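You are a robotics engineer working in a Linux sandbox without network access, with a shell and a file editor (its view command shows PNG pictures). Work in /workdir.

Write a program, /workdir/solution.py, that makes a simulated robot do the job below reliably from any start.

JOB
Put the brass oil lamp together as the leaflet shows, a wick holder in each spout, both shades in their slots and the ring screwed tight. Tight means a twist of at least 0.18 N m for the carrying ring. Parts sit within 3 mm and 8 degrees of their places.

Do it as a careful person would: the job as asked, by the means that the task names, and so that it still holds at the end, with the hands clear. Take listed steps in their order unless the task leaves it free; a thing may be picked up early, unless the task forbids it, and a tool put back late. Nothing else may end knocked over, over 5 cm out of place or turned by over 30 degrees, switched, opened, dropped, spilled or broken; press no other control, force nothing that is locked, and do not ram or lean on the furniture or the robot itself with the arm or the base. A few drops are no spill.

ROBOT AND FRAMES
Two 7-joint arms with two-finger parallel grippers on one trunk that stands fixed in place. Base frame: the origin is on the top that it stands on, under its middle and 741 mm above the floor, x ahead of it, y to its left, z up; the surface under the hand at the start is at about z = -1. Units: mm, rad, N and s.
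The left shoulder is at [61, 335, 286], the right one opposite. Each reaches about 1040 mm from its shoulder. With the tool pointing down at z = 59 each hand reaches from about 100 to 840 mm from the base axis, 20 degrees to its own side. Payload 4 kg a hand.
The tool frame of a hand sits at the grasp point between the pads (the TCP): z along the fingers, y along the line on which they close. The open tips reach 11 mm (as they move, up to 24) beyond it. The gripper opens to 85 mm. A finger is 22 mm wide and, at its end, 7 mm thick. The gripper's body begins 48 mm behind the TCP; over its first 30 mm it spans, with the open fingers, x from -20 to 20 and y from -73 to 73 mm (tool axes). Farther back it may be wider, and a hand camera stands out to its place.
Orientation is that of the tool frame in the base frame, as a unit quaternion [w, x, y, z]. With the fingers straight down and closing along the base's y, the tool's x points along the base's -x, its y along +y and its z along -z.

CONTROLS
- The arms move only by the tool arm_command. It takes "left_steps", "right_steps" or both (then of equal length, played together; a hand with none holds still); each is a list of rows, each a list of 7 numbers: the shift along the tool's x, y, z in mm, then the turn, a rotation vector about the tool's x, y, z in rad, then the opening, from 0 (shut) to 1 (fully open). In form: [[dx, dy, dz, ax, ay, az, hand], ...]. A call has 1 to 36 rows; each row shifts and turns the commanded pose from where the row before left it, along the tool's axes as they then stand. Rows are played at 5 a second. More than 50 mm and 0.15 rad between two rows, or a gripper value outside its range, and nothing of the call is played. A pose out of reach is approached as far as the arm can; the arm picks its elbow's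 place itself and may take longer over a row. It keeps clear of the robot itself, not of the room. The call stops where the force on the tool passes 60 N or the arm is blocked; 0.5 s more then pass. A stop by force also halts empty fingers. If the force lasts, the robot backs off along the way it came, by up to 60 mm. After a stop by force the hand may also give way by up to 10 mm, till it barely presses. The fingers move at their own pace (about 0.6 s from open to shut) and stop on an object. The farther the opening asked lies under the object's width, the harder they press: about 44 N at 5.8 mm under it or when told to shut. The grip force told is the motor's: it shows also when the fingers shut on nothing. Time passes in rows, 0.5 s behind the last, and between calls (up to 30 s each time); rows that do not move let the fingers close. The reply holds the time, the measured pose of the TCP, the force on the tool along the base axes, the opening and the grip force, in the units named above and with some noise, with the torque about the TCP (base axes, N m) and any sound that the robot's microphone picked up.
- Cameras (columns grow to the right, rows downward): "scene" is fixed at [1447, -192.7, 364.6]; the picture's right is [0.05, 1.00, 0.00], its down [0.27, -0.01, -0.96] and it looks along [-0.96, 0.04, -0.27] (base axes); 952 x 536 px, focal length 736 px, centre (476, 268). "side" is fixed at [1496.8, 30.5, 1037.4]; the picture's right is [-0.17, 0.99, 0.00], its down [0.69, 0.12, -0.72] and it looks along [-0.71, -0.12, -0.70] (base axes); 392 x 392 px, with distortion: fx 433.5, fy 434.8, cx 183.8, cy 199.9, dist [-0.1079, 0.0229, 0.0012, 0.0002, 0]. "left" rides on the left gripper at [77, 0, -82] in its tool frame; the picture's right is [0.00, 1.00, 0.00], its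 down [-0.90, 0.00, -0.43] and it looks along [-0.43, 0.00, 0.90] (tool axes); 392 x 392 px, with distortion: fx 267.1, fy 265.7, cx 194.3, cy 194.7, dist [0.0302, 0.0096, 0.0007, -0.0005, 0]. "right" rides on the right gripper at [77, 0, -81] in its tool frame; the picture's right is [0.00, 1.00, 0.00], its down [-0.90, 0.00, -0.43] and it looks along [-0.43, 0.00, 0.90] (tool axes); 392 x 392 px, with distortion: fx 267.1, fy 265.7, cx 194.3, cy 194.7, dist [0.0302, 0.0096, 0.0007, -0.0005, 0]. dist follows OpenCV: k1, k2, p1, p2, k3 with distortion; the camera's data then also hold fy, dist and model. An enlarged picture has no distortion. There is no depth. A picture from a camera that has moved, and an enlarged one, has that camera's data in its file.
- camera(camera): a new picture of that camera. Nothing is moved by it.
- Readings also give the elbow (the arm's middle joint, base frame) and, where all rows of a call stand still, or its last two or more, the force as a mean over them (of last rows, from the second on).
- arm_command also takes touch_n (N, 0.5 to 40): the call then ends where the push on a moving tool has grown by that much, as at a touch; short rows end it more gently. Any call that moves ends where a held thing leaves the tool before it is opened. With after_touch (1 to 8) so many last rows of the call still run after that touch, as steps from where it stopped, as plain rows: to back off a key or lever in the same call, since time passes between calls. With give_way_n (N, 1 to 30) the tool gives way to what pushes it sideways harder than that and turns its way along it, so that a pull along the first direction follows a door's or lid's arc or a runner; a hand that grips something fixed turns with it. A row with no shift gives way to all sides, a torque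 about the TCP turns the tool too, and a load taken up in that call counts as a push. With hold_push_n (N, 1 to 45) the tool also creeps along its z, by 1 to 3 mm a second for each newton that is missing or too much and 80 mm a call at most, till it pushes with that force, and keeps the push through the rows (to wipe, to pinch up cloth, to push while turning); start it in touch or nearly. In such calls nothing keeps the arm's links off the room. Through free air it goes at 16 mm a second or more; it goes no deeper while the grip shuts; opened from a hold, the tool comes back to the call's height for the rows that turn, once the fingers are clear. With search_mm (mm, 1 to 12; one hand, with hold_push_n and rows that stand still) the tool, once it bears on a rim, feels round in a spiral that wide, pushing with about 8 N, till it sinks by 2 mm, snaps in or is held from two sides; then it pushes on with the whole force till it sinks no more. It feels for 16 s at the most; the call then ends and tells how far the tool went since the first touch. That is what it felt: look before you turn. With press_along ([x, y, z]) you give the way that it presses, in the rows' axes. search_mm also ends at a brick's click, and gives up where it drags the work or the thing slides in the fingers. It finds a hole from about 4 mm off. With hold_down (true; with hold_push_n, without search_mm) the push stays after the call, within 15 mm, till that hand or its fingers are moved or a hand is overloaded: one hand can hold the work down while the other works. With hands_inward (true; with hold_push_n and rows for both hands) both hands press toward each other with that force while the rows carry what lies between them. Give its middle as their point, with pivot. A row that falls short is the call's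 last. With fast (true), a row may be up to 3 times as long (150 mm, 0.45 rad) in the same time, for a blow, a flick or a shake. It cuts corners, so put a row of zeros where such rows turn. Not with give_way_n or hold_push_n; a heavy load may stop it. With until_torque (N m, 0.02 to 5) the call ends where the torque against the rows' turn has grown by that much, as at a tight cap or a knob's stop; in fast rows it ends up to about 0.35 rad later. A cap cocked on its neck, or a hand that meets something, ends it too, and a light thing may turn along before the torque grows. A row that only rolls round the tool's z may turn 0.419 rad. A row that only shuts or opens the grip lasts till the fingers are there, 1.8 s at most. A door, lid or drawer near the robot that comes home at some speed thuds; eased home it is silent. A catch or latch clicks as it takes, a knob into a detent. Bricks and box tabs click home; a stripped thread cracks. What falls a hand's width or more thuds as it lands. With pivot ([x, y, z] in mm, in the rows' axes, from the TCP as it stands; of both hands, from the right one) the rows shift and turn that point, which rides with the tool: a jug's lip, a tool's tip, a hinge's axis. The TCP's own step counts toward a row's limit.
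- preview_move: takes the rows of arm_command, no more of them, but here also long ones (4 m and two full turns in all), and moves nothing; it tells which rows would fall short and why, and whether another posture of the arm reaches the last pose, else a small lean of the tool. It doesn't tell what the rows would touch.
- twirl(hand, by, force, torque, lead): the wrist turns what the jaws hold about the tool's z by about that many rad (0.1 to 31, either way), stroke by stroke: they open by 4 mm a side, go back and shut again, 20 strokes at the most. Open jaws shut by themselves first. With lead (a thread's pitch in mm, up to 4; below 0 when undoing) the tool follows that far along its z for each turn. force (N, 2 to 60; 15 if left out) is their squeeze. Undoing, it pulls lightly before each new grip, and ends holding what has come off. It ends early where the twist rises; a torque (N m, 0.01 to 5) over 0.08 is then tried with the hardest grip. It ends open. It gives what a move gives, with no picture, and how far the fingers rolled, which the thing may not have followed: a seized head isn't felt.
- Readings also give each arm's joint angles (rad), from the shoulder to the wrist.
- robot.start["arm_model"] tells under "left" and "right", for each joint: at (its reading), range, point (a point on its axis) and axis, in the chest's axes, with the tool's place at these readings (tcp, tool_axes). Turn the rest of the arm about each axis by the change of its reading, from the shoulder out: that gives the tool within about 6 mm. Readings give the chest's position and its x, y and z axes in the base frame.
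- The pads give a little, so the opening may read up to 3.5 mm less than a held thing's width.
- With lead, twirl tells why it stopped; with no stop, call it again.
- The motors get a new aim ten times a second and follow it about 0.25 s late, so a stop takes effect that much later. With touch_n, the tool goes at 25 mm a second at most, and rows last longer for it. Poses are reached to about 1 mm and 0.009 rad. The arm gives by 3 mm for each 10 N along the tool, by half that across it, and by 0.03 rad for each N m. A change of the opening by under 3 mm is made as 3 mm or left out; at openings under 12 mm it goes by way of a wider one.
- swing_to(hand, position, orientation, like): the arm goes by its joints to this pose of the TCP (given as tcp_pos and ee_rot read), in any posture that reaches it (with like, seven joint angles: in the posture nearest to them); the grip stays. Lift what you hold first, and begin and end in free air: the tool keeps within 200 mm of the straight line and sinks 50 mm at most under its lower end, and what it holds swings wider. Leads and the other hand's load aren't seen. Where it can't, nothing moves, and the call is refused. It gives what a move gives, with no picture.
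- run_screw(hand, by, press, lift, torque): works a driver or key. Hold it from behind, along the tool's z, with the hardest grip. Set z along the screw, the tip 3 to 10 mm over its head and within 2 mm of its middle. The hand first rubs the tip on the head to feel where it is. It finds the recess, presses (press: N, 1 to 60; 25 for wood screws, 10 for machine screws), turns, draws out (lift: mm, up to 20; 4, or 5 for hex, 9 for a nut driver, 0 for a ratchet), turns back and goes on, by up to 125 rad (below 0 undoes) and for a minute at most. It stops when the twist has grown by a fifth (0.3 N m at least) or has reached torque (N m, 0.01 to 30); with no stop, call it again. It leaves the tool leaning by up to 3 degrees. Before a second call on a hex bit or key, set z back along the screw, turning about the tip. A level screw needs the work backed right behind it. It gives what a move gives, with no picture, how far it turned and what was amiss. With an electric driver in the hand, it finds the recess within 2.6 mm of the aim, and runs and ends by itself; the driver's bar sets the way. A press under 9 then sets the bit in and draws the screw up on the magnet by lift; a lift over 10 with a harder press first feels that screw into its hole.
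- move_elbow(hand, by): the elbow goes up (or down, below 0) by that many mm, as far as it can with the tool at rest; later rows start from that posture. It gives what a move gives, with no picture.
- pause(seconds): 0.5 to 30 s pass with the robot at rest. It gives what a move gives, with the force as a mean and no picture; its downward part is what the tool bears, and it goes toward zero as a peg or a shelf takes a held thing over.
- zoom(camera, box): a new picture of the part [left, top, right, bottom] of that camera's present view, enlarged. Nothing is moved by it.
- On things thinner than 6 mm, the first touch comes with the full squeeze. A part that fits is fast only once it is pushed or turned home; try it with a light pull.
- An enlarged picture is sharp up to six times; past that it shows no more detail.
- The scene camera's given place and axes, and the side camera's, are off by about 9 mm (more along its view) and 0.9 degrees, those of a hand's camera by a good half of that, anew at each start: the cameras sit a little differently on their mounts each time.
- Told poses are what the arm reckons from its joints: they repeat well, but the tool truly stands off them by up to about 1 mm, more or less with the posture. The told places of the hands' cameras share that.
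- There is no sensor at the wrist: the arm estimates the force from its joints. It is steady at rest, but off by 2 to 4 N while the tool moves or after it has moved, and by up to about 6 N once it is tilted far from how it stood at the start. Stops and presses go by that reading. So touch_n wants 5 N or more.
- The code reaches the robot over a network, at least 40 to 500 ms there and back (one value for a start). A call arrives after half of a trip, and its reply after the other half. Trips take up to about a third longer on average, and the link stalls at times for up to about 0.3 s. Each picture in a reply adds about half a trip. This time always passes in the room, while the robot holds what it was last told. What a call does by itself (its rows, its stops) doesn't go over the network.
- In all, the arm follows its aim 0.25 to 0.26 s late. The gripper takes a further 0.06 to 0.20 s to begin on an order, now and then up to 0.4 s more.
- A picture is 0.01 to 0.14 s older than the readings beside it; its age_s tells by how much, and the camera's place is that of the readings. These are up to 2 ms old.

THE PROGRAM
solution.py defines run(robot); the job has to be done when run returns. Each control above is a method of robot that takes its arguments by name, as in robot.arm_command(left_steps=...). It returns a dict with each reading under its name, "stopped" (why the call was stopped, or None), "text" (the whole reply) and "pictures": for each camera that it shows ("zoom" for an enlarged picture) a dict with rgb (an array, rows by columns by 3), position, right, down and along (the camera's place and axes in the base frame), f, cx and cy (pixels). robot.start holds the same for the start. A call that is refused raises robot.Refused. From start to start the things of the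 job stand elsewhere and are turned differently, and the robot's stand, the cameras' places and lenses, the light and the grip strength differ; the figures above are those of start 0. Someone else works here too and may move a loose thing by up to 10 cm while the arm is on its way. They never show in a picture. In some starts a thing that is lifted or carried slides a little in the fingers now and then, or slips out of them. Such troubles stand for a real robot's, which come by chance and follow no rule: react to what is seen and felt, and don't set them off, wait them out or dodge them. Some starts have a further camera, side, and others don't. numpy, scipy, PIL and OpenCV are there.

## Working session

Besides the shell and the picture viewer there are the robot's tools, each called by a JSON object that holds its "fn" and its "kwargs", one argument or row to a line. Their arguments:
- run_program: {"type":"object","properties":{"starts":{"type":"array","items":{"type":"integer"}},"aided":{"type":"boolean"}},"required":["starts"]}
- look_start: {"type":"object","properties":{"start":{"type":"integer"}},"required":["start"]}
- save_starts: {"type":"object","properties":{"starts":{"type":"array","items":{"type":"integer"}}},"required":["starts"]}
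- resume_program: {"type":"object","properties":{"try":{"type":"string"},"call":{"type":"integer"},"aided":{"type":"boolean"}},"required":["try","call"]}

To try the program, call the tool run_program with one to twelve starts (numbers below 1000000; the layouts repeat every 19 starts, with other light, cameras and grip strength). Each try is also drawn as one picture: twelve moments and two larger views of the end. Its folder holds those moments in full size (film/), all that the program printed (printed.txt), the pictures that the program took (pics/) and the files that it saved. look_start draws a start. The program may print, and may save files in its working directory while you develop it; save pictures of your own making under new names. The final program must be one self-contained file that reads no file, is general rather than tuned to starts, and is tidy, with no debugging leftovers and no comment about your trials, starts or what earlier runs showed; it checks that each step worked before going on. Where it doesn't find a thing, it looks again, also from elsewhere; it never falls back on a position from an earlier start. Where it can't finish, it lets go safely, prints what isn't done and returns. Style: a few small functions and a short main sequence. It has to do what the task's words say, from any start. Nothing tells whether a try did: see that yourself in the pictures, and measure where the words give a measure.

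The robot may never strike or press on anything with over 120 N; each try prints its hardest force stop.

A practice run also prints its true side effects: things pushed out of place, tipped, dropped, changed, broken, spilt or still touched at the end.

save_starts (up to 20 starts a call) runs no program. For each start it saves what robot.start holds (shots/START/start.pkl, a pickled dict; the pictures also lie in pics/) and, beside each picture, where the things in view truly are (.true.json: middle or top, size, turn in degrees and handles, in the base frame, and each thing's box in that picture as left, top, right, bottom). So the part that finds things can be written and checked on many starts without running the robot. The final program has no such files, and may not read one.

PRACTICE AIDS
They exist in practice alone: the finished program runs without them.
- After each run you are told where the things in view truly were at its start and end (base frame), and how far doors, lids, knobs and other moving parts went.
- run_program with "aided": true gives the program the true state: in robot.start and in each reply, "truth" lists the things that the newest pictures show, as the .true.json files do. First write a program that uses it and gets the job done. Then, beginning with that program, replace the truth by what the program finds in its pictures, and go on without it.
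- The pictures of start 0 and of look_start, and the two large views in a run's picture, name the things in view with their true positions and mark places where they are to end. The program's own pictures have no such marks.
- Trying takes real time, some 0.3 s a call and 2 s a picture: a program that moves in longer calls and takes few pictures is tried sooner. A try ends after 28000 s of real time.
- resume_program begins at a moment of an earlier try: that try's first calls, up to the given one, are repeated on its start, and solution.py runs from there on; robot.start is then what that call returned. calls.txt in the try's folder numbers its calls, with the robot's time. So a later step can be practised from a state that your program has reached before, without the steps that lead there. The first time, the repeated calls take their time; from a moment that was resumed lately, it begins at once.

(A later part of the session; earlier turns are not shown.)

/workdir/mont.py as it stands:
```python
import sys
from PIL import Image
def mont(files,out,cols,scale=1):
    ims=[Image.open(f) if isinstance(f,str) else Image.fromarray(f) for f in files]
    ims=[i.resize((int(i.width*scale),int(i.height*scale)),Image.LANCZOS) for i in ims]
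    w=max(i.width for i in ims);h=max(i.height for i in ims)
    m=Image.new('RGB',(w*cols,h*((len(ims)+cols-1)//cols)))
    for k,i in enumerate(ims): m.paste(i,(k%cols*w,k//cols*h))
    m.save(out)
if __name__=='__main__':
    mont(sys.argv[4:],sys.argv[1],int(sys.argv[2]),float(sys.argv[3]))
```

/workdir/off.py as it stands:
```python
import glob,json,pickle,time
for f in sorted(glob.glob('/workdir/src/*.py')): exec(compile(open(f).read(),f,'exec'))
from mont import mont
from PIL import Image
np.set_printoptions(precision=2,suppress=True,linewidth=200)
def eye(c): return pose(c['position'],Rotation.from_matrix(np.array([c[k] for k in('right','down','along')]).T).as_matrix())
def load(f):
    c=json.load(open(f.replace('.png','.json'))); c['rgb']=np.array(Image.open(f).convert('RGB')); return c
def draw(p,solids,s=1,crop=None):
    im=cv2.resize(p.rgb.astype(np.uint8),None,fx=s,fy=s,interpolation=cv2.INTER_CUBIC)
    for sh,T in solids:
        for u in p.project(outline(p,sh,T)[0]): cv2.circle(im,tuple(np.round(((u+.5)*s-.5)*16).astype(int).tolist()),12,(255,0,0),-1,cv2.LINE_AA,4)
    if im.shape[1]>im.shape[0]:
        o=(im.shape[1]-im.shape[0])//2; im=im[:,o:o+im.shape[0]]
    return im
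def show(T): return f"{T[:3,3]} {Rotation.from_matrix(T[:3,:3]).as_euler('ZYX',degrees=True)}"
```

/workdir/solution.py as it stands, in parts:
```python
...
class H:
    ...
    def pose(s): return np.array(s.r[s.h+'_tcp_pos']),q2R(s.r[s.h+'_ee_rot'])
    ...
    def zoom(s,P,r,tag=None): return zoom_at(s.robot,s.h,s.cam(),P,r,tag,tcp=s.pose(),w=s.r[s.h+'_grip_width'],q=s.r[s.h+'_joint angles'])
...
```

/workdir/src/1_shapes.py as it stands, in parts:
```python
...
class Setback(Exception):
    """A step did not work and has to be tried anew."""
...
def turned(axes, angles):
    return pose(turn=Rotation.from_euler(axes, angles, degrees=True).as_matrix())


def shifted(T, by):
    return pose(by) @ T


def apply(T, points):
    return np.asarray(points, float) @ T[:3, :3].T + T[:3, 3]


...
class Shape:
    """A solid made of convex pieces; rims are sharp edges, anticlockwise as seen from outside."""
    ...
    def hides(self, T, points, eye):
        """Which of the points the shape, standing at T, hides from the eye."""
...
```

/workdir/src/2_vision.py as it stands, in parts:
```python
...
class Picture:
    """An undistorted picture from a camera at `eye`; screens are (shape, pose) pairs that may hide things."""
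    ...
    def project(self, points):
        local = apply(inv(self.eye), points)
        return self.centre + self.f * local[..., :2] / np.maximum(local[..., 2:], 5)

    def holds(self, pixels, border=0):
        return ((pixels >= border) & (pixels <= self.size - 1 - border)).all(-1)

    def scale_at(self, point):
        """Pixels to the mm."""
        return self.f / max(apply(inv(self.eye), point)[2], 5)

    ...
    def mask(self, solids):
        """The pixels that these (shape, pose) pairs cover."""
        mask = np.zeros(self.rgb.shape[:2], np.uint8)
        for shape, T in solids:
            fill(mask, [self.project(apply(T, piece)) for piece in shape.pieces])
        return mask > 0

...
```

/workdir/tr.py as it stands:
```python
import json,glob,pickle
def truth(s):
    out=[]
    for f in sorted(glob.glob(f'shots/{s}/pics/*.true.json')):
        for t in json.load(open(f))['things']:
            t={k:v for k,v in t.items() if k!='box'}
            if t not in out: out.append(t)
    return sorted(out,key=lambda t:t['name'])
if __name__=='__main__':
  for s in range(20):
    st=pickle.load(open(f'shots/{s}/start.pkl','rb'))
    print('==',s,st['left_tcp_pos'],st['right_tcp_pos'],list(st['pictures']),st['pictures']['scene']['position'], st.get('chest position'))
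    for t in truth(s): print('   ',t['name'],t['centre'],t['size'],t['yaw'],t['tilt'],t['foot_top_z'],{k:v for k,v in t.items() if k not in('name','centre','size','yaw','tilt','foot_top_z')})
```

```bash
cd /workdir && cat > src/3_hand.py <<'E'


# ---------------------------------------------------------------- hands

FULL_OPENING, SAFE_HEIGHT = 85, 380
UPPER_ARM, FOREARM, WRIST = 421, 314, 310


def attitude(heading, tilt):
    """Fingers down and camera toward the heading, then tilted so that the fingers point that way."""
    return turned("ZYX", [heading, -tilt, 180])


def tip_depth(opening):
    return np.sqrt(55 ** 2 - (opening / 2 - 9) ** 2) - 31


def hand_boxes(opening):
    """The hand as boxes mirrored in y: ranges of x, y and z in the tool frame, and the rounding."""
    y, tip = opening / 2, tip_depth(opening)
    return np.array([[-11, 11, y, y + 6.5, tip - 38, tip, 2],  # pad
                     [-7.5, 7.5, y + 6, y + 13, tip - 45, tip - 6, 2],  # finger
                     [-19.5, 19.5, y + 3, y + 20, tip - 75, tip - 38, 5],  # inner knuckle
                     [-13, 13, y + 10, y + 32, -90, tip - 50, 6],  # outer knuckle
                     [-20, 20, -45, 45, -100, -48, 5],  # palm
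                     [-56, -32, -17, 17, -116, -77, 2],  # plug
                     [66, 99, -22, 22, -111, -77, 10],  # camera
                     [-38, 38, -45, 45, -240, -96, 15],  # body
                     [0, 75, -46, 46, -165, -110, 10],  # camera mount
                     [-65, 65, -65, 65, -370, -200, 55]])  # wrist


def solid_of(boxes):
    return Shape([box(b[:2], side * b[2:4], b[4:6]) for b in boxes for side in (-1, 1)])


OPEN_PAD_STRIPES = solid_of(np.array([[10.98, 11, 44.45, 45.4, -27, 8.3], [10.98, 11, 45.4, 50.5, -27, 8.3]]))


def rows_through(start, way, opening, stride, swing):
    rows = []
    for here, there in zip([start] + way, way):
        change = inv(here) @ there
        turn = Rotation.from_matrix(change[:3, :3]).as_rotvec()
        count = int(max(norm(change[:3, 3]) / stride, norm(turn) / swing)) + 1
        for i in range(count):
            shift = Rotation.from_rotvec(-turn * i / count).apply(change[:3, 3] / count)
            rows.append(np.r_[shift, turn / count, opening / FULL_OPENING].tolist())
    return rows


class Hand:
    """One arm with its gripper and camera. `aim` is the commanded pose, `at` the measured one."""

    def __init__(self, robot, side):
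        self.robot, self.side, self.reply = robot, side, robot.start
        outward = 1 if side == "left" else -1
        self.shoulder = np.array(robot.start["chest position"]) + [60, 330 * outward, 0]
        self.rest = shifted(attitude(30 * outward, 0), (380, 520 * outward, SAFE_HEIGHT))
        self.aim, self.opening = self.at, FULL_OPENING
        self.lens = robot.start["pictures"][side]
        axes = Rotation.from_matrix(np.array([self.lens[k] for k in ("right", "down", "along")]).T)
        self.mount = inv(self.at) @ pose(self.lens["position"], axes.as_matrix())

    def reading(self, name):
        return np.array(self.reply[f"{self.side}_{name}"])

    @property
    def at(self):
        return pose(self.reading("tcp_pos"), Rotation.from_quat(np.roll(self.reading("ee_rot"), -1)).as_matrix())

    def play(self, rows, **manner):
        """Plays the rows; tells whether all of them ran."""
        for first in range(0, len(rows), 36):
            self.reply = self.robot.arm_command(**{f"{self.side}_steps": rows[first:first + 36]}, **manner)
            if self.reply["stopped"] or "out of reach" in self.reply["text"] or "hold_push_n" in manner:
                self.aim = self.at
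                return False
        return True

    def go(self, *way, stride=40, swing=0.14, **manner):
        rows, self.aim = rows_through(self.aim, list(way), self.opening, stride, swing), way[-1]
        return self.play(rows, **manner)

    def can_go(self, *way):
        try:
            reply = self.robot.preview_move(**{f"{self.side}_steps": rows_through(self.aim, list(way), self.opening, 1000, 1.6)})
        except self.robot.Refused:
            return False
        return "every row is in reach" in reply["text"]

    def move(self, *way, **manner):
        if not (self.can_go(*way) and self.go(*way, **manner)):
            raise Setback(f"the {self.side} hand did not get through")

    def set_opening(self, opening):
        self.opening = min(opening, FULL_OPENING)
        self.play([[0, 0, 0, 0, 0, 0, self.opening / FULL_OPENING]])

    def swing(self, T):
        """Goes by the joints into a posture with the elbow up."""
        ahead = T[:3, 3] - WRIST * T[:3, 2] - self.shoulder
        try:
            self.reply = self.robot.swing_to(
                hand=self.side, position=T[:3, 3].tolist(), like=[float(np.arctan2(ahead[1], ahead[0])), 0, 0, 1.5, 0, 1, 0],
                orientation=np.roll(Rotation.from_matrix(T[:3, :3]).as_quat(), 1).tolist())
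        except self.robot.Refused as refusal:
            raise Setback(f"the {self.side} arm cannot swing there") from refusal
        self.aim = self.at

    def picture(self, point=None, radius=0):
        """An undistorted picture of the surroundings of a point, or of all that the camera sees."""
        eye, whole = self.at @ self.mount, Picture(self.lens, self.at @ self.mount)
        middle, half = whole.size / 2, whole.size[0] / 2
        if point is not None:
            half = np.clip(radius * whole.scale_at(point), half / 6, half)
            middle = np.clip(whole.project(point), half, whole.size - half)
        frame = np.clip(np.r_[middle - half, middle + half], 0, whole.size[0]).tolist()
        fingers = solid_of(hand_boxes(self.reading("grip_width") * 1.02)[:5])
        return Picture(self.robot.zoom(camera=self.side, box=frame)["pictures"]["zoom"], eye, [(fingers, self.at)])
E
cat > dev.py <<'E'


import pickle, time, builtins, traceback
np.set_printoptions(precision=2, suppress=True, linewidth=200)
LOG, T0 = [], time.time()
def print(*a):
    with open('out.txt', 'a') as f: builtins.print(*a, file=f)
def show(T): return f"{T[:3,3]} {Rotation.from_matrix(T[:3,:3]).as_euler('ZYX',degrees=True)}"
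_picture = Hand.picture
def picture(self, *a, **k):
    p = _picture(self, *a, **k); p.n = len(LOG)
    LOG.append(dict(png=cv2.imencode('.png', p.rgb.astype(np.uint8))[1], f=p.f, cx=p.centre[0]+.5, cy=p.centre[1]+.5, eye=p.eye, at=self.at, side=self.side,
                    w=float(self.reading('grip_width')), q=self.reading('joint angles'), tag=traceback.extract_stack()[-2].name, t=self.reply['t'], fits=[], truth=self.robot.truth))
    return p
Hand.picture = picture
class Spy:
    def __init__(s, robot): s.robot, s.start, s.Refused, s.n, s.truth = robot, robot.start, robot.Refused, 0, None
    def __getattr__(s, name):
        def call(**k):
            s.n += 1
            try: r = getattr(s.robot, name)(**k)
            except s.Refused as e: print(f'#{s.n}', name, 'REFUSED', str(e)[:200]); raise
            if name == 'zoom': s.truth = r.get('truth')
            elif name == 'preview_move':
                if 'every row is in reach' not in r['text']: print(f'#{s.n} preview', len(list(k.values())[0]), r['text'][:230].replace('\n', ' '))
            else:
                h = k.get('hand') or ('left' if 'left_steps' in k else 'right')
                ex = [l[:260] for l in r['text'].split('\n') if not l.startswith(('t:', 'left_', 'right_', 'chest')) and 'joints allow' not in l]
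                T = pose(r[h+'_tcp_pos'], Rotation.from_quat(np.roll(r[h+'_ee_rot'], -1)).as_matrix())
                who = [f.name for f in traceback.extract_stack()[:-1] if f.name not in ('play', 'go', 'move')][-1]
                print(f'#{s.n} t{r["t"]}', who, h[0], show(T), 'w', r[h+'_grip_width'], 'F', r[h+'_ft_force'], 'Mz', r[h+'_moment'][2], 'q', np.round(r[h+'_joint angles'], 1), *ex)
            return r
        return call
_run = run
def run(robot):
    try: _run(Spy(robot))
    except Exception: print(traceback.format_exc()); builtins.print(traceback.format_exc()[-400:])
    finally:
        pickle.dump(LOG, open('log.pkl', 'wb')); print('real', round(time.time()-T0), 'cpu', round(time.process_time()))
E
cat > t_survey.py <<'E'
SURVEY={'right':[((330,-550),-40,15),((650,-330),0,25),((450,-150),0,25),((210,-190),0,-5)],'left':[((400,100),0,20),((210,190),0,-5)]}
def padopen(h):
    for y in(-47,47): h.picture(apply(h.at,(11,y,-10)),28)
def padmid(h,w):
    h.set_opening(w); h.picture(apply(h.at,(11,0,0)),w/2+22)
def wide(h): return h.picture()
def near(h,P): return h.picture(P,120)
def run(robot):
    hands=[Hand(robot,s) for s in('left','right')]
    for h in hands:
        h.move(shifted(h.aim,UP*(SAFE_HEIGHT-h.aim[2,3]))); h.swing(h.rest); padopen(h)
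    for w in(60,30,85): padmid(h,w)
    done=[]
    for h in hands:
        for xy,hd,t in SURVEY[h.side]:
            h.move(shifted(attitude(hd,t),(*xy,SAFE_HEIGHT))); p=wide(h); m=p.mask(p.screens)
            for th in robot.truth or []:
                P=np.array(th['centre']); P[2]=15; u=p.project(P)
                if 'leaflet' in th['name'] or not p.holds(u,25) or u[1]>235 or any(norm(P-d)<75 for d in done): continue
                done.append(P); near(h,P)
        h.swing(h.rest)
E
cat src/*.py t_survey.py dev.py > solution.py; python - <<'E'
import pickle
s=pickle.load(open('/workdir/shots/1/start.pkl','rb')); print(list(s['pictures']), s['pictures']['left']['right'])
for i in range(19):
    s=pickle.load(open(f'/workdir/shots/{i}/start.pkl','rb')); print(i,s['left_tcp_pos'],s['left_ee_rot'],s['right_tcp_pos'],s['right_ee_rot'],len(s['pictures']))
E
```

```text
['scene', 'right', 'left', 'side'] [ 1.e-04  1.e+00 -4.e-04]
0 [445.3, 115.2, 293.8] [0.0, -0.001, 1.0, 0.0] [461.9, -287.2, 263.2] [0.001, 0.001, 1.0, 0.0] 4
1 [542.6, -31.2, 316.5] [0.0, 0.0, 1.0, 0.0] [393.4, -521.6, 293.8] [0.0, 0.0, 1.0, 0.0] 4
2 [540.0, 59.9, 318.7] [0.0, -0.001, 1.0, 0.0] [463.2, -284.8, 318.4] [0.0, 0.0, 1.0, 0.0] 4
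3 [440.3, 132.9, 253.5] [0.0, 0.0, 1.0, 0.001] [366.0, -278.4, 327.4] [0.0, 0.0, 1.0, -0.001] 4
4 [542.1, 32.3, 312.9] [0.001, -0.001, 1.0, 0.001] [449.8, -436.9, 323.0] [0.001, -0.001, 1.0, 0.0] 4
5 [543.5, -11.6, 326.2] [0.0, 0.0, 1.0, 0.0] [477.0, -582.7, 254.8] [0.001, 0.0, 1.0, -0.001] 4
6 [453.6, 73.8, 350.3] [0.001, 0.001, 1.0, 0.0] [480.4, -403.0, 257.9] [0.0, 0.0, 1.0, -0.001] 4
7 [458.2, 37.6, 260.8] [0.0, 0.0, 1.0, 0.0] [454.5, -432.3, 237.6] [0.0, 0.0, 1.0, 0.0] 4
8 [543.1, -10.1, 343.8] [0.0, 0.0, 1.0, 0.0] [495.2, -413.1, 280.9] [0.001, 0.0, 1.0, 0.0] 4
9 [445.3, 113.2, 282.6] [-0.001, 0.001, 1.0, 0.0] [557.0, -381.8, 250.1] [0.0, 0.001, 1.0, 0.0] 4
10 [438.7, 138.0, 345.0] [0.0, 0.0, 1.0, 0.0] [473.5, -267.0, 346.2] [0.0, 0.0, 1.0, 0.0] 4
11 [536.0, 87.1, 266.2] [0.0, 0.0, 1.0, 0.0] [414.8, -351.4, 275.1] [0.0, 0.0, 1.0, 0.0] 4
12 [536.5, -83.5, 312.5] [0.0, 0.001, 1.0, -0.001] [513.1, -569.2, 246.1] [0.0, 0.0, 1.0, 0.0] 4
13 [375.7, 15.6, 263.4] [0.0, -0.001, 1.0, 0.001] [456.2, -430.8, 342.8] [0.002, -0.003, 1.0, -0.001] 4
14 [542.8, -24.8, 302.5] [0.0, 0.0, 1.0, 0.0] [434.2, -513.3, 252.3] [0.0, 0.0, 1.0, 0.0] 4
15 [539.9, 64.5, 291.6] [0.001, 0.0, 1.0, 0.0] [489.6, -401.4, 298.8] [0.0, 0.0, 1.0, 0.0] 4
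16 [543.1, -19.5, 305.0] [0.0, 0.0, 1.0, 0.0] [410.7, -472.7, 317.1] [0.001, -0.001, 1.0, 0.001] 4
17 [454.9, 66.4, 257.1] [0.0, 0.0, 1.0, 0.0] [516.3, -295.5, 284.6] [0.0, 0.0, 1.0, 0.0] 4
18 [543.0, -2.3, 285.9] [-0.001, 0.001, 1.0, 0.0] [496.8, -565.1, 251.2] [0.0, 0.0, 1.0, 0.0] 4
```

{"fn": "run_program", "kwargs": {
  "starts": [1,6,5,0],
  "aided": true
}}

```text
start 1: the program ran to its end; ended at 49 s after 48 calls; force stops 0; side effects: none; picture: runs/008_start1/film.png
truly, at the start (base frame, mm): lamp foot middle [171.0, -132.0, 96.0], turned 90.0 degrees; vase turning middle [-2.0, -217.0, 12.0], turned -51.0 degrees; ball turning middle [198.0, 316.0, 1.0], turned 62.0 degrees; oil font middle [177.0, -419.0, 9.0], turned -84.0 degrees; wick holder middle [78.0, -53.0, 10.0], turned -162.0 degrees; wick holder middle [191.0, 261.0, 10.0], turned -110.0 degrees; wick holder middle [165.0, -2.0, 10.0], turned -158.0 degrees; wick holder middle [7.0, -88.0, 10.0], turned -37.0 degrees; font cover middle [286.0, -476.0, -2.0], turned 133.0 degrees; shade arm middle [315.0, -223.0, -3.0], turned -93.0 degrees; lamp shade middle [172.0, 85.0, 31.0], turned 107.0 degrees; lamp shade middle [152.0, 154.0, 31.0], turned 107.0 degrees; spool turning middle [244.0, 238.0, 11.0], turned 154.0 degrees; wooden collar middle [279.0, -53.0, -3.0], turned 21.0 degrees; carrying ring middle [305.0, 317.0, -1.0], turned -137.0 degrees
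truly, at the end (base frame, mm): lamp foot middle [171.0, -132.0, 96.0], turned 90.0 degrees; vase turning middle [-2.0, -217.0, 12.0], turned -51.0 degrees; ball turning middle [198.0, 316.0, 1.0], turned 62.0 degrees; oil font middle [177.0, -419.0, 9.0], turned -84.0 degrees; wick holder middle [78.0, -53.0, 10.0], turned -162.0 degrees; wick holder middle [191.0, 261.0, 10.0], turned -110.0 degrees; wick holder middle [165.0, -2.0, 10.0], turned -158.0 degrees; wick holder middle [7.0, -88.0, 10.0], turned -37.0 degrees; font cover middle [286.0, -476.0, -2.0], turned 133.0 degrees; shade arm middle [315.0, -223.0, -3.0], turned -93.0 degrees; lamp shade middle [172.0, 85.0, 31.0], turned 107.0 degrees; lamp shade middle [152.0, 154.0, 31.0], turned 107.0 degrees; spool turning middle [244.0, 238.0, 11.0], turned 154.0 degrees; wooden collar middle [279.0, -53.0, -3.0], turned 21.0 degrees; carrying ring middle [305.0, 317.0, -1.0], turned -137.0 degrees

start 6: the program ran to its end; ended at 52 s after 49 calls; force stops 0; side effects: none; picture: runs/008_start6/film.png
truly, at the start (base frame, mm): lamp foot middle [364.0, -155.0, 100.0], turned -36.0 degrees; vase turning middle [577.0, -18.0, 16.0], turned -81.0 degrees; ball turning middle [6.0, 123.0, 5.0], turned -93.0 degrees; oil font middle [670.0, -306.0, 13.0], turned 38.0 degrees; wick holder middle [91.0, -48.0, 3.0], turned 164.0 degrees; wick holder middle [290.0, -24.0, 14.0], turned 58.0 degrees; wick holder middle [454.0, -65.0, 14.0], turned 57.0 degrees; wick holder middle [326.0, 166.0, 14.0], turned -43.0 degrees; font cover middle [502.0, -243.0, 2.0], turned 10.0 degrees; shade arm middle [697.0, -123.0, 1.0], turned -20.0 degrees; lamp shade middle [263.0, 64.0,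 35.0], turned 144.0 degrees; lamp shade middle [205.0, 106.0, 35.0], turned 144.0 degrees; spool turning middle [389.0, 6.0, 15.0], turned 145.0 degrees; wooden collar middle [35.0, 182.0, 1.0], turned 38.0 degrees; carrying ring middle [260.0, 198.0, 3.0], turned 164.0 degrees; oil lamp leaflet middle [458.0, -507.0, 128.0], turned 149.0 degrees
truly, at the end (base frame, mm): lamp foot middle [364.0, -155.0, 100.0], turned -36.0 degrees; vase turning middle [577.0, -18.0, 16.0], turned -81.0 degrees; ball turning middle [6.0, 123.0, 5.0], turned -93.0 degrees; oil font middle [670.0, -306.0, 13.0], turned 38.0 degrees; wick holder middle [91.0, -48.0, 3.0], turned 164.0 degrees; wick holder middle [290.0, -24.0, 14.0], turned 58.0 degrees; wick holder middle [454.0, -65.0, 14.0], turned 57.0 degrees; wick holder middle [326.0, 166.0, 14.0], turned -43.0 degrees; font cover middle [502.0, -243.0, 2.0], turned 10.0 degrees; shade arm middle [697.0, -123.0, 1.0], turned -20.0 degrees; lamp shade middle [263.0, 64.0, 35.0], turned 144.0 degrees; lamp shade middle [205.0, 106.0, 35.0], turned 144.0 degrees; spool turning middle [389.0, 6.0, 15.0], turned 145.0 degrees; wooden collar middle [35.0, 182.0, 1.0], turned 38.0 degrees; carrying ring middle [260.0, 198.0, 3.0], turned 164.0 degrees; oil lamp leaflet middle [458.0, -507.0, 128.0], turned 149.0 degrees

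start 5: the program ran to its end; ended at 49 s after 48 calls; force stops 0; side effects: none; picture: runs/008_start5/film.png
truly, at the start (base frame, mm): lamp foot middle [352.0, -408.0, 105.0], turned 26.0 degrees; vase turning middle [586.0, -523.0, 21.0], turned -96.0 degrees; ball turning middle [102.0, -152.0, 10.0], turned 19.0 degrees; oil font middle [486.0, -599.0, 18.0], turned 46.0 degrees; wick holder middle [322.0, 24.0, 18.0], turned 111.0 degrees; wick holder middle [348.0, 77.0, 18.0], turned -30.0 degrees; wick holder middle [481.0, -149.0, 18.0], turned 84.0 degrees; wick holder middle [395.0, 83.0, 18.0], turned -155.0 degrees; font cover middle [357.0, -95.0, 7.0], turned -9.0 degrees; shade arm middle [478.0, -249.0, 6.0], turned 114.0 degrees; lamp shade middle [223.0, 22.0, 39.0], turned 129.0 degrees; lamp shade middle [177.0, 77.0, 39.0], turned 129.0 degrees; spool turning middle [384.0, -199.0, 20.0], turned -28.0 degrees; wooden collar middle [109.0, -210.0, 6.0], turned -134.0 degrees; carrying ring middle [290.0, 151.0, 8.0], turned -10.0 degrees; oil lamp leaflet middle [203.0, -593.0, 132.0], turned 125.0 degrees
truly, at the end (base frame, mm): lamp foot middle [352.0, -408.0, 105.0], turned 26.0 degrees; vase turning middle [586.0, -523.0, 21.0], turned -96.0 degrees; ball turning middle [102.0, -152.0, 10.0], turned 19.0 degrees; oil font middle [486.0, -599.0, 18.0], turned 46.0 degrees; wick holder middle [322.0, 24.0, 18.0], turned 111.0 degrees; wick holder middle [348.0, 77.0, 18.0], turned -30.0 degrees; wick holder middle [481.0, -149.0, 18.0], turned 84.0 degrees; wick holder middle [395.0, 83.0, 18.0], turned -155.0 degrees; font cover middle [357.0, -95.0, 7.0], turned -9.0 degrees; shade arm middle [478.0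, -249.0, 6.0], turned 114.0 degrees; lamp shade middle [223.0, 22.0, 39.0], turned 129.0 degrees; lamp shade middle [177.0, 77.0, 39.0], turned 129.0 degrees; spool turning middle [384.0, -199.0, 20.0], turned -28.0 degrees; wooden collar middle [109.0, -210.0, 6.0], turned -134.0 degrees; carrying ring middle [290.0, 151.0, 8.0], turned -10.0 degrees; oil lamp leaflet middle [203.0, -593.0, 132.0], turned 125.0 degrees

start 0: the program ran to its end; ended at 60 s after 47 calls; force stops 0; side effects: none; picture: runs/008_start0/film.png
truly, at the start (base frame, mm): lamp foot middle [407.0, -155.0, 104.0], turned 144.0 degrees; vase turning middle [583.0, -25.0, 20.0], turned 152.0 degrees; ball turning middle [317.0, -40.0, 9.0], turned -113.0 degrees; oil font middle [690.0, -364.0, 17.0], turned -143.0 degrees; wick holder middle [161.0, -184.0, 17.0], turned -129.0 degrees; wick holder middle [537.0, -231.0, 17.0], turned -129.0 degrees; wick holder middle [459.0, 63.0, 17.0], turned -48.0 degrees; wick holder middle [330.0, -213.0, 17.0], turned 72.0 degrees; font cover middle [440.0, 6.0, 6.0], turned -46.0 degrees; shade arm middle [816.0, -222.0, 5.0], turned -7.0 degrees; lamp shade middle [279.0, 65.0, 38.0], turned 164.0 degrees; lamp shade middle [210.0, 85.0, 38.0], turned 164.0 degrees; spool turning middle [300.0, 143.0, 19.0], turned -132.0 degrees; wooden collar middle [82.0, -39.0, 5.0], turned 155.0 degrees; carrying ring middle [388.0, 69.0, 7.0], turned -34.0 degrees; oil lamp leaflet middle [563.0, -509.0, 132.0], turned 147.0 degrees
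truly, at the end (base frame, mm): lamp foot middle [407.0, -155.0, 104.0], turned 144.0 degrees; vase turning middle [583.0, -25.0, 20.0], turned 152.0 degrees; ball turning middle [317.0, -40.0, 9.0], turned -113.0 degrees; oil font middle [690.0, -364.0, 17.0], turned -143.0 degrees; wick holder middle [161.0, -184.0, 17.0], turned -129.0 degrees; wick holder middle [537.0, -231.0, 17.0], turned -129.0 degrees; wick holder middle [459.0, 63.0, 17.0], turned -48.0 degrees; wick holder middle [330.0, -213.0, 17.0], turned 72.0 degrees; font cover middle [440.0, 6.0, 6.0], turned -46.0 degrees; shade arm middle [816.0, -222.0, 5.0], turned -7.0 degrees; lamp shade middle [279.0, 65.0, 38.0], turned 164.0 degrees; lamp shade middle [210.0, 85.0, 38.0], turned 164.0 degrees; spool turning middle [300.0, 143.0, 19.0], turned -132.0 degrees; wooden collar middle [82.0, -39.0, 5.0], turned 155.0 degrees; carrying ring middle [388.0, 69.0, 7.0], turned -34.0 degrees; oil lamp leaflet middle [563.0, -509.0, 132.0], turned 147.0 degrees
```

```bash
cd /workdir; ls runs; cat runs/008*/out.txt | cut -c1-220; tail -qn1 runs/0{09,10,11}*/out.txt
```

```text
002_start6
003_start0
004_start0
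005_start0
006_start0
007_start19
008_start0
008_start1
008_start5
008_start6
#2 t1.7 run l [445.3 115.2 380.5] [-179.89    0.11 -179.89] w 85.1 F [0.9, -1.2, -1.6] Mz 0.07 q [ 0.1  0.4 -0.6  1.2  0.2  1.6  2.5]
#3 t9.4 swing l [380.1 520.6 380. ] [ 29.8    0.03 179.89] w 85.1 F [3.2, -0.2, -1.0] Mz 0.08 q [-0.1  0.1  0.6  1.5 -0.1  1.5  0.1]
#7 t12.3 run r [ 461.6 -287.2  380.3] [179.89   0.11 179.89] w 85.1 F [-1.5, 0.5, -0.7] Mz -0.2 q [-0.7  0.6 -1.6  1.4  0.6  1.7  2.4]
#8 t20.2 swing r [ 379.7 -520.1  379.9] [ -29.91   -0.08 -179.86] w 85.1 F [-1.7, 2.2, -1.7] Mz -0.08 q [-0.6  0.1 -0.   1.5  0.   1.5  0. ]
#11 t22.8 set_opening r [ 379.9 -520.   379.7] [ -29.91   -0.08 -179.86] w 60.4 F [-1.7, 2.2, -1.8] Mz -0.07 q [-0.6  0.1 -0.   1.5  0.   1.5  0. ]
#13 t24.7 set_opening r [ 379.9 -520.   379.7] [ -29.91   -0.08 -179.86] w 30.4 F [-1.7, 2.1, -1.7] Mz -0.07 q [-0.6  0.1 -0.   1.5  0.   1.5  0. ]
#15 t26.9 set_opening r [ 379.9 -520.   379.6] [ -29.91   -0.08 -179.86] w 85.1 F [-1.7, 2.2, -1.7] Mz -0.07 q [-0.6  0.1 -0.   1.5  0.   1.5  0. ]
#18 t31.5 run l [401.6 100.3 379. ] [   0.44  -19.81 -179.84] w 85.1 F [1.0, 1.0, -3.2] Mz 0.01 q [ 0.6  0.1 -0.2  1.6  0.3  1.2 -0.8]
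#24 t36.6 run l [211.9 188.3 379.6] [   0.12    4.81 -179.88] w 85.1 F [3.2, 1.6, -0.8] Mz -0.02 q [ 0.6 -0.2 -0.1  1.8 -0.1  1.6 -0.6]
#29 t41.9 swing l [380.5 520.6 380.1] [ 30.13  -0.19 179.83] w 85.1 F [2.0, -0.5, -0.3] Mz 0.16 q [-0.   0.1  0.6  1.5 -0.1  1.5  0.1]
#31 t43.7 run r [ 330.1 -549.7  380.2] [ -40.25  -14.76 -179.85] w 85.1 F [0.1, 1.8, -0.3] Mz -0.17 q [-0.7 -0.1  0.   1.8  0.   1.2 -0. ]
#34 t47.4 run r [ 651.1 -329.   378.3] [ -0.1 -24.6 179.9] w 85.1 F [0.5, 2.9, -0.4] Mz -0.29 q [-0.2  0.4 -0.3  1.3  0.2  1.1 -0.1]
#39 t51.7 run r [ 450.1 -149.8  380.2] [ -0.07 -24.96 179.78] w 85.1 F [-0.7, 0.7, -0.5] Mz -0.13 q [ 0.2  0.  -0.4  1.7  0.3  1.1 -0.7]
#43 t55.2 run r [ 210.5 -189.4  380.2] [ -0.01   5.04 179.89] w 85.1 F [-0.9, 0.7, -0.1] Mz -0.17 q [ 0.2 -0.2 -0.4  1.8 -0.1  1.6 -0.5]
#47 t59.6 swing r [ 379.9 -520.6  379.5] [-30.13   0.   180.  ] w 85.1 F [-2.9, 2.4, -0.9] Mz -0.07 q [-0.5  0.1  0.1  1.5 -0.   1.5  0. ]
real 47 cpu 1
#2 t1.1 run l [542.9 -31.7 380.3] [180.     0.11 180.  ] w 85.1 F [1.3, -0.4, -1.4] Mz 0.26 q [ 0.6  0.8 -0.1  0.3  0.1  2.   2.5]
#3 t8.8 swing l [380.3 520.1 380.3] [  29.91   -0.09 -179.67] w 85.1 F [0.9, -1.2, -0.1] Mz 0.08 q [-0.   0.1  0.6  1.5 -0.1  1.5  0.1]
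#7 t10.4 run r [ 393.6 -521.5  379.9] [-179.89    0.11 -179.89] w 85.1 F [-2.2, -0.5, 1.5] Mz 0.03 q [-0.1  0.2  0.5  1.5 -0.1  1.5 -2.5]
#8 t18.5 swing r [ 380.5 -519.7  379.8] [-30.16  -0.03 179.89] w 85.1 F [-0.7, -1.0, 0.9] Mz 0.04 q [-0.5  0.1  0.   1.5 -0.   1.5  0. ]
#11 t20.0 set_opening r [ 380.5 -519.7  379.8] [-30.16  -0.03 179.89] w 60.3 F [-0.6, -1.2, 1.1] Mz 0.04 q [-0.5  0.1  0.   1.5 -0.   1.5  0. ]
#13 t21.4 set_opening r [ 380.5 -519.7  379.8] [-30.16  -0.03 179.89] w 30.3 F [-0.8, -1.2, 1.1] Mz 0.04 q [-0.5  0.1  0.   1.5 -0.   1.5  0. ]
#15 t22.9 set_opening r [ 380.5 -519.7  379.8] [-30.16  -0.03 179.89] w 85.1 F [-0.6, -1.2, 1.1] Mz 0.04 q [-0.5  0.1  0.   1.5 -0.   1.5  0. ]
#18 t26.8 run l [400.4 100.7 382.1] [  0.32 -19.92 179.48] w 85.1 F [-0.3, 1.5, -0.8] Mz 0.07 q [ 0.6  0.  -0.2  1.6  0.3  1.2 -0.8]
#21 t29.6 run l [210.4 190.  381.4] [ -0.02   4.81 179.54] w 85.1 F [0.7, -0.4, -0.1] Mz 0.24 q [ 0.5 -0.2 -0.1  1.8 -0.1  1.6 -0.6]
#31 t34.2 swing l [380.8 520.7 379.5] [ 30.27  -0.11 179.97] w 85.1 F [1.2, -0.5, -0.7] Mz 0.19 q [-0.1  0.1  0.6  1.5 -0.1  1.5  0.1]
#33 t35.5 run r [ 328.9 -551.   380.3] [ -40.02  -14.93 -179.7 ] w 85.1 F [-0.3, -1.0, 2.0] Mz 0.03 q [-0.6 -0.1  0.1  1.8  0.   1.2 -0. ]
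#37 t39.4 run r [ 648.  -330.9  380.5] [  0.12 -25.29 179.97] w 85.1 F [0.5, -1.2, 1.4] Mz 0.02 q [-0.2  0.4 -0.2  1.3  0.1  1.1 -0.1]
#40 t42.4 run r [ 449.1 -151.   380.8] [  -0.03  -24.96 -179.88] w 85.1 F [-0.7, -2.1, 2.7] Mz 0.14 q [ 0.2  0.  -0.4  1.7  0.3  1.1 -0.7]
#43 t45.5 run r [ 208.1 -189.9  380.7] [   0.11    4.93 -180.  ] w 85.1 F [1.0, -0.7, 1.4] Mz -0.06 q [ 0.2 -0.2 -0.4  1.8 -0.1  1.6 -0.5]
#48 t48.8 swing r [ 379.8 -520.9  380.2] [-29.91   0.11 179.97] w 85.1 F [-0.6, 1.0, 1.3] Mz 0.03 q [-0.5  0.1  0.   1.5 -0.   1.5  0. ]
real 41 cpu 1
#2 t1.1 run l [543.7 -11.7 379.8] [180.   0. 180.] w 85.2 F [0.3, 0.4, -0.3] Mz 0.19 q [ 0.6  0.8  0.   0.5 -0.   1.9  2.5]
#3 t8.8 swing l [379.6 520.1 380.1] [  30.02   -0.25 -179.95] w 85.2 F [0.8, -0.7, -0.6] Mz 0.11 q [ 0.   0.1  0.7  1.5 -0.1  1.5  0.1]
#7 t10.7 run r [ 477.  -582.7  380.1] [ 180.      0.   -179.89] w 85.2 F [1.2, 1.1, 0.3] Mz 0.18 q [-0.3  0.4  0.5  1.1 -0.2  1.6 -2.4]
#8 t18.6 swing r [ 379.6 -520.1  379.7] [ -30.16   -0.08 -179.86] w 85.2 F [-0.2, -0.4, 1.6] Mz 0.13 q [-0.5  0.1  0.1  1.5 -0.   1.5  0. ]
#11 t20.3 set_opening r [ 379.7 -520.2  379.6] [ -30.16   -0.08 -179.86] w 60.1 F [-0.2, -0.5, 1.7] Mz 0.13 q [-0.5  0.1  0.1  1.5 -0.   1.5  0. ]
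#13 t21.7 set_opening r [ 379.7 -520.2  379.6] [ -30.16   -0.08 -179.86] w 30.0 F [-0.2, -0.5, 1.7] Mz 0.12 q [-0.5  0.1  0.1  1.5 -0.   1.5  0. ]
#15 t23.3 set_opening r [ 379.7 -520.2  379.5] [ -30.16   -0.08 -179.86] w 85.2 F [-0.2, -0.4, 1.7] Mz 0.13 q [-0.5  0.1  0.1  1.5 -0.   1.5  0. ]
#18 t27.1 run l [400.6 100.5 380.9] [  0.12 -19.81 179.98] w 85.2 F [1.1, 0.1, -0.9] Mz 0.2 q [ 0.6  0.  -0.1  1.6  0.3  1.2 -0.8]
#25 t30.7 run l [210.8 189.9 381.2] [ -0.11   5.04 179.99] w 85.2 F [0.8, 0.8, -0.1] Mz 0.12 q [ 0.6 -0.2 -0.1  1.8 -0.1  1.6 -0.6]
#29 t34.3 swing l [380.5 520.  380.1] [ 29.91   0.03 179.89] w 85.2 F [0.3, -0.8, -0.7] Mz 0.09 q [-0.   0.1  0.6  1.5 -0.1  1.5  0.1]
#31 t35.6 run r [ 330.  -549.5  380.6] [-39.95 -14.98 179.82] w 85.2 F [0.7, 0.4, 0.0] Mz 0.22 q [-0.5 -0.1  0.1  1.8  0.   1.2 -0. ]
#37 t39.8 run r [ 649.7 -330.2  379.7] [  0.   -24.71 180.  ] w 85.2 F [-0.5, 0.9, -0.8] Mz 0.08 q [-0.2  0.4 -0.3  1.3  0.1  1.1 -0.1]
#40 t42.8 run r [ 450.2 -150.5  379.8] [  0.   -24.71 180.  ] w 85.2 F [-0.6, 1.4, 0.0] Mz 0.14 q [ 0.2  0.  -0.4  1.7  0.3  1.1 -0.7]
#44 t46.0 run r [ 209.6 -190.1  379.8] [  0.33   5.16 179.79] w 85.2 F [-0.4, -0.9, 0.4] Mz 0.14 q [ 0.2 -0.2 -0.4  1.8 -0.1  1.6 -0.5]
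#48 t49.2 swing r [ 380.2 -520.5  380. ] [ -30.13    0.14 -179.92] w 85.2 F [-0.8, -0.5, 0.5] Mz 0.21 q [-0.5  0.1  0.   1.5 -0.   1.5  0. ]
real 42 cpu 1
#2 t1.0 run l [453.9  73.7 380.5] [ 179.89    0.11 -179.89] w 85.3 F [1.5, 1.2, 0.1] Mz -0.11 q [ 0.5  0.4 -0.2  1.1  0.1  1.6  2.5]
#3 t8.8 swing l [379.3 520.1 380.3] [  29.8     0.08 -179.86] w 85.3 F [0.9, -0.7, 0.8] Mz 0.01 q [-0.   0.1  0.6  1.5 -0.1  1.5  0.1]
#7 t11.1 run r [ 480.9 -403.4  380.6] [-180.      0.11 -179.89] w 85.3 F [0.6, -0.1, -1.9] Mz 0.05 q [ 0.6  0.4  1.2  1.3 -0.4  1.6 -2.6]
#8 t19.5 swing r [ 379.8 -519.9  380.5] [-30.13   0.22 179.94] w 85.3 F [1.5, 1.3, -0.9] Mz 0.08 q [-0.5  0.1  0.   1.5 -0.   1.5  0. ]
#11 t21.1 set_opening r [ 379.9 -519.9  380.3] [-30.27   0.22 179.94] w 60.1 F [1.6, 1.1, -0.8] Mz 0.08 q [-0.5  0.1  0.   1.5 -0.   1.5  0. ]
#13 t22.7 set_opening r [ 379.9 -519.9  380.3] [-30.27   0.22 179.94] w 29.9 F [1.5, 1.2, -0.5] Mz 0.06 q [-0.5  0.1  0.   1.5 -0.   1.5  0. ]
#15 t24.7 set_opening r [ 379.9 -519.9  380.2] [ -30.02    0.14 -179.92] w 85.3 F [0.5, 1.8, -1.6] Mz 0.04 q [-0.5  0.1  0.   1.5 -0.   1.5  0. ]
#18 t28.8 run l [402.8 100.6 380.2] [   0.34  -20.28 -179.94] w 85.3 F [0.8, 0.1, 0.0] Mz 0.0 q [ 0.6  0.  -0.2  1.6  0.3  1.2 -0.8]
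#25 t33.1 run l [212.  188.7 379.1] [   0.12    4.81 -179.77] w 85.3 F [1.1, 0.5, -0.7] Mz -0.03 q [ 0.6 -0.2 -0.1  1.8 -0.1  1.6 -0.6]
#32 t38.0 swing l [380.2 520.3 379.8] [  30.02    0.08 -179.86] w 85.3 F [0.3, -1.9, -0.5] Mz -0.03 q [-0.   0.1  0.6  1.5 -0.1  1.5  0.1]
#34 t39.5 run r [ 330.1 -550.1  379.6] [ -39.66  -15.13 -179.92] w 85.3 F [3.1, -0.1, -1.1] Mz 0.05 q [-0.6 -0.1  0.1  1.8  0.   1.2 -0. ]
#37 t42.6 run r [ 649.8 -328.3  380.1] [  0.18 -25.07 179.73] w 85.3 F [0.6, -2.0, -1.4] Mz 0.13 q [-0.1  0.4 -0.2  1.3  0.1  1.1 -0.1]
#42 t45.9 run r [ 449.5 -149.9  379.9] [  0.18 -25.43 179.72] w 85.3 F [0.2, -0.2, 0.1] Mz 0.11 q [ 0.2  0.  -0.4  1.7  0.3  1.1 -0.7]
#46 t48.7 run r [ 208.9 -189.9  378.2] [   0.      4.7  -179.89] w 85.3 F [0.4, 0.0, -1.0] Mz -0.12 q [ 0.2 -0.2 -0.4  1.8 -0.1  1.6 -0.5]
#49 t51.9 swing r [ 379.8 -520.6  380. ] [-29.8   0.  180. ] w 85.3 F [-1.4, 1.1, 0.6] Mz 0.24 q [-0.5  0.1  0.   1.5 -0.   1.5  0. ]
real 43 cpu 1tail: cannot open 'runs/009*/out.txt' for reading: No such file or directory
tail: cannot open 'runs/010*/out.txt' for reading: No such file or directory
tail: cannot open 'runs/011*/out.txt' for reading: No such file or directory
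```

```bash
cd /workdir && cat >> off.py <<'E'
def pics(run,*tags):
    out=[]
    for i,c in enumerate(pickle.load(open(glob.glob(f'/workdir/runs/{run}/log.pkl')[0],'rb'))):
        if tags and c['tag'] not in tags: continue
        c['rgb']=cv2.imdecode(c['png'],1); p=Picture(c,c['eye'],[(solid_of(hand_boxes(c['w']*1.02)[:5]),c['at'])]); p.c=c; p.n=i; out.append(p)
    return out
E
python - <<'E'
exec(open('/workdir/off.py').read())
mont([p.c['rgb'] for s in(0,1,5,6) for p in pics(f'008_start{s}','wide')],'/tmp/a.png',6,.75)
E
```

```text
(no output)
```

View /tmp/a.png

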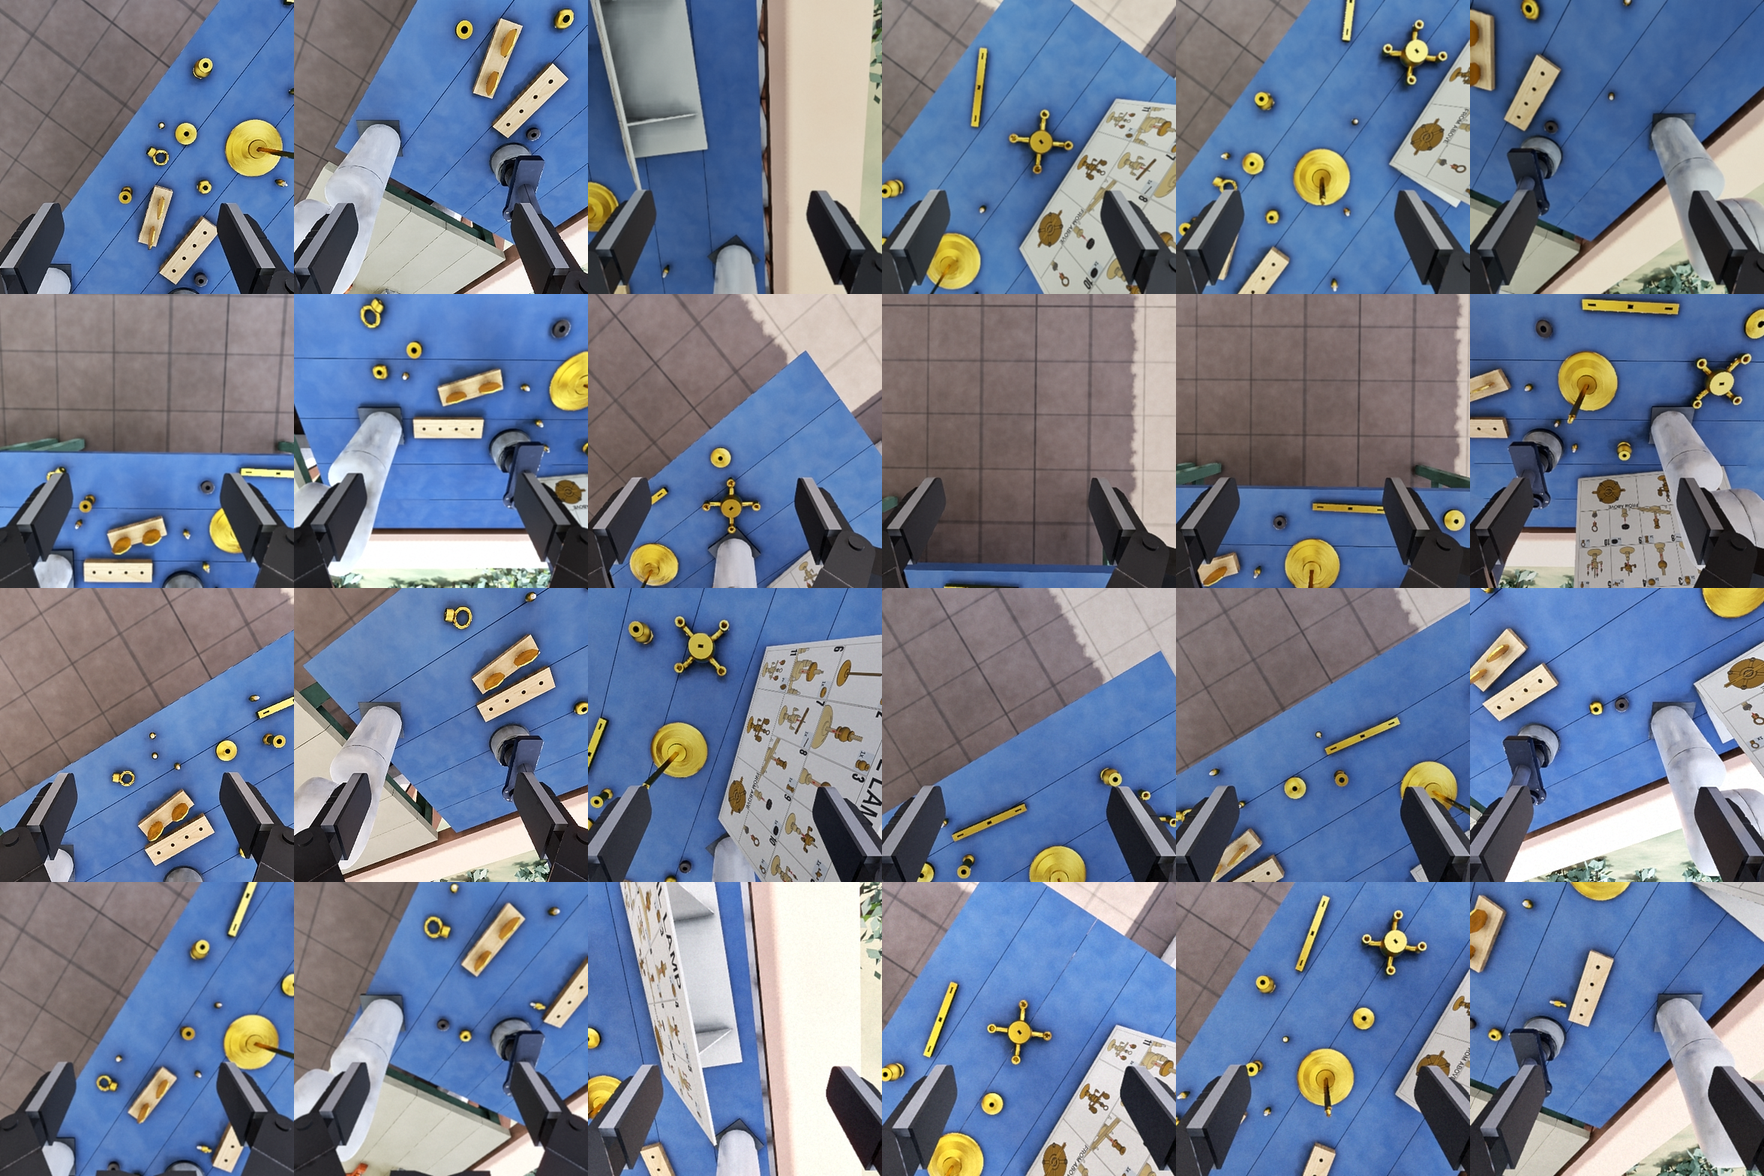

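```bash
cd /workdir && cat > ov2.py <<'E'
exec(open('off.py').read())
from tr import truth
SH={'vase':VASE,'ball':BALL,'oil font':FONT,'font cover':COVER,'spool':SPOOL,'shade arm':BEAM,'wooden':COLLAR}
ims=[]
for s in(0,1,5,6):
  P=pics(f'008_start{s}')
  for side in('left','right'):
    ps=[p for p in P if p.c['tag']=='padopen' and p.c['side']==side]
    for p in ps: p.eye=inv(p.c['at'])@p.eye; p.screens=[]
    fs=sorted([Fit(OPEN_PAD_STRIPES,pose(RANDOM.normal(size=3)*4),ps,(3,3,3,.4,.4,.4)) for i in range(16)],key=lambda f:-f.quality); f=fs[0]
    print(s,side,show(f.pose),np.array([f.quality for f in fs[:16:2]]))
    ims.append(draw(ps[0],[(OPEN_PAD_STRIPES,f.pose)],.9))
    er=[]
    for p in P:
        if p.c['tag']!='near' or p.c['side']!=side: continue
        p.eye=p.c['at']@inv(f.pose)@inv(p.c['at'])@p.eye
        for t in truth(s):
            for k,sh in SH.items():
                if t['name'].startswith(k) and p.holds(p.project(t['centre']),40) and not p.screens[0][0].hides(p.c['at'],np.array([t['centre']]),p.eye[:3,3])[0]:
                    g=pose((*t['centre'][:2],t['foot_top_z'][0]))@turned('z',t['yaw']); ff=Fit(sh,g,[p],(4,4,.01,.01,.01,2)); er.append('%s %s %.2f'%(k[:4],np.round(ff.pose[:2,3]-g[:2,3],1),ff.quality))
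    print('    ',' | '.join(er))
mont(ims,'/tmp/a.png',4)
E
python ov2.py
```

```text
0 left [-5.35 -4.4  -6.08] [-0.   -0.62 -0.01] [0.78 0.67 0.59 0.53 0.52 0.46 0.41 0.31]
     vase [ 2.9 -0.3] 0.97 | font [ 1.7 -0.8] 0.99 | spoo [ 1.5 -0. ] 0.97 | spoo [1.5 0. ] 0.98 | wood [ 0.6 -1.4] 0.96
0 right [-1.51 -0.71 -3.27] [0.27 0.15 0.26] [0.78 0.78 0.77 0.74 0.6  0.57 0.5  0.41]
     oil  [1.1 1.4] 0.65 | shad [1.  1.6] 0.87 | wood [2.7 0.7] 0.98
1 left [ 3.45 -1.    2.78] [ 0.04 -0.44 -0.11] [0.76 0.73 0.73 0.67 0.42 0.41 0.4  0.37]
     ball [1.7 1.4] 0.77 | spoo [1.8 0.1] 0.97 | ball [1.6 1.5] 0.70 | spoo [1.8 0.1] 0.97 | wood [ 2.6 -1.9] 0.90 | ball [1.5 1.6] 0.68 | spoo [1.8 0. ] 0.99
1 right [-1.61 -6.18  3.21] [-0.15 -0.3  -0.27] [0.77 0.75 0.75 0.65 0.58 0.58 0.54 0.45]
     font [ 1.6 -1.5] 0.94 | vase [ 1.7 -0.1] 0.90 | oil  [ 3.3 -0.8] 0.73
5 left [-1.53  0.85  4.85] [-0.05  0.04  0.31] [0.79 0.77 0.76 0.73 0.72 0.65 0.62 0.61]
     font [ 1.9 -0.7] 0.96 | font [ 1.9 -0.7] 0.95 | spoo [ 1.8 -0.7] 0.95
5 right [ 0.05 -0.04 -7.6 ] [0.31 0.15 0.35] [0.65 0.61 0.58 0.57 0.57 0.56 0.56 0.51]
     vase [ 5.7 -1.6] 0.92 | oil  [ 3.4 -2.8] 0.73 | shad [ 0.6 -0.8] 0.95 | ball [2.3 0.6] 0.85 | wood [ 2.3 -0.5] 0.98
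6 left [-0.49 -1.05  7.4 ] [-0.04  0.14 -0.11] [0.78 0.75 0.74 0.7  0.63 0.61 0.59 0.53]
     vase [ 4.1 -1.7] 0.96 | spoo [ 2.7 -0.9] 0.97 | spoo [ 2.7 -1. ] 0.98 | ball [ 1.4 -0. ] 0.67 | wood [ 3.7 -0.2] 0.87
6 right [ 7.35  6.19 -7.39] [ 0.32 -0.06 -0.16] [0.7  0.63 0.53 0.5  0.46 0.45 0.43 0.41]
     oil  [-2.5  0.4] 0.66 | shad [-1.8  1.8] 0.95 | font [ 1.5 -0.7] 0.97
```

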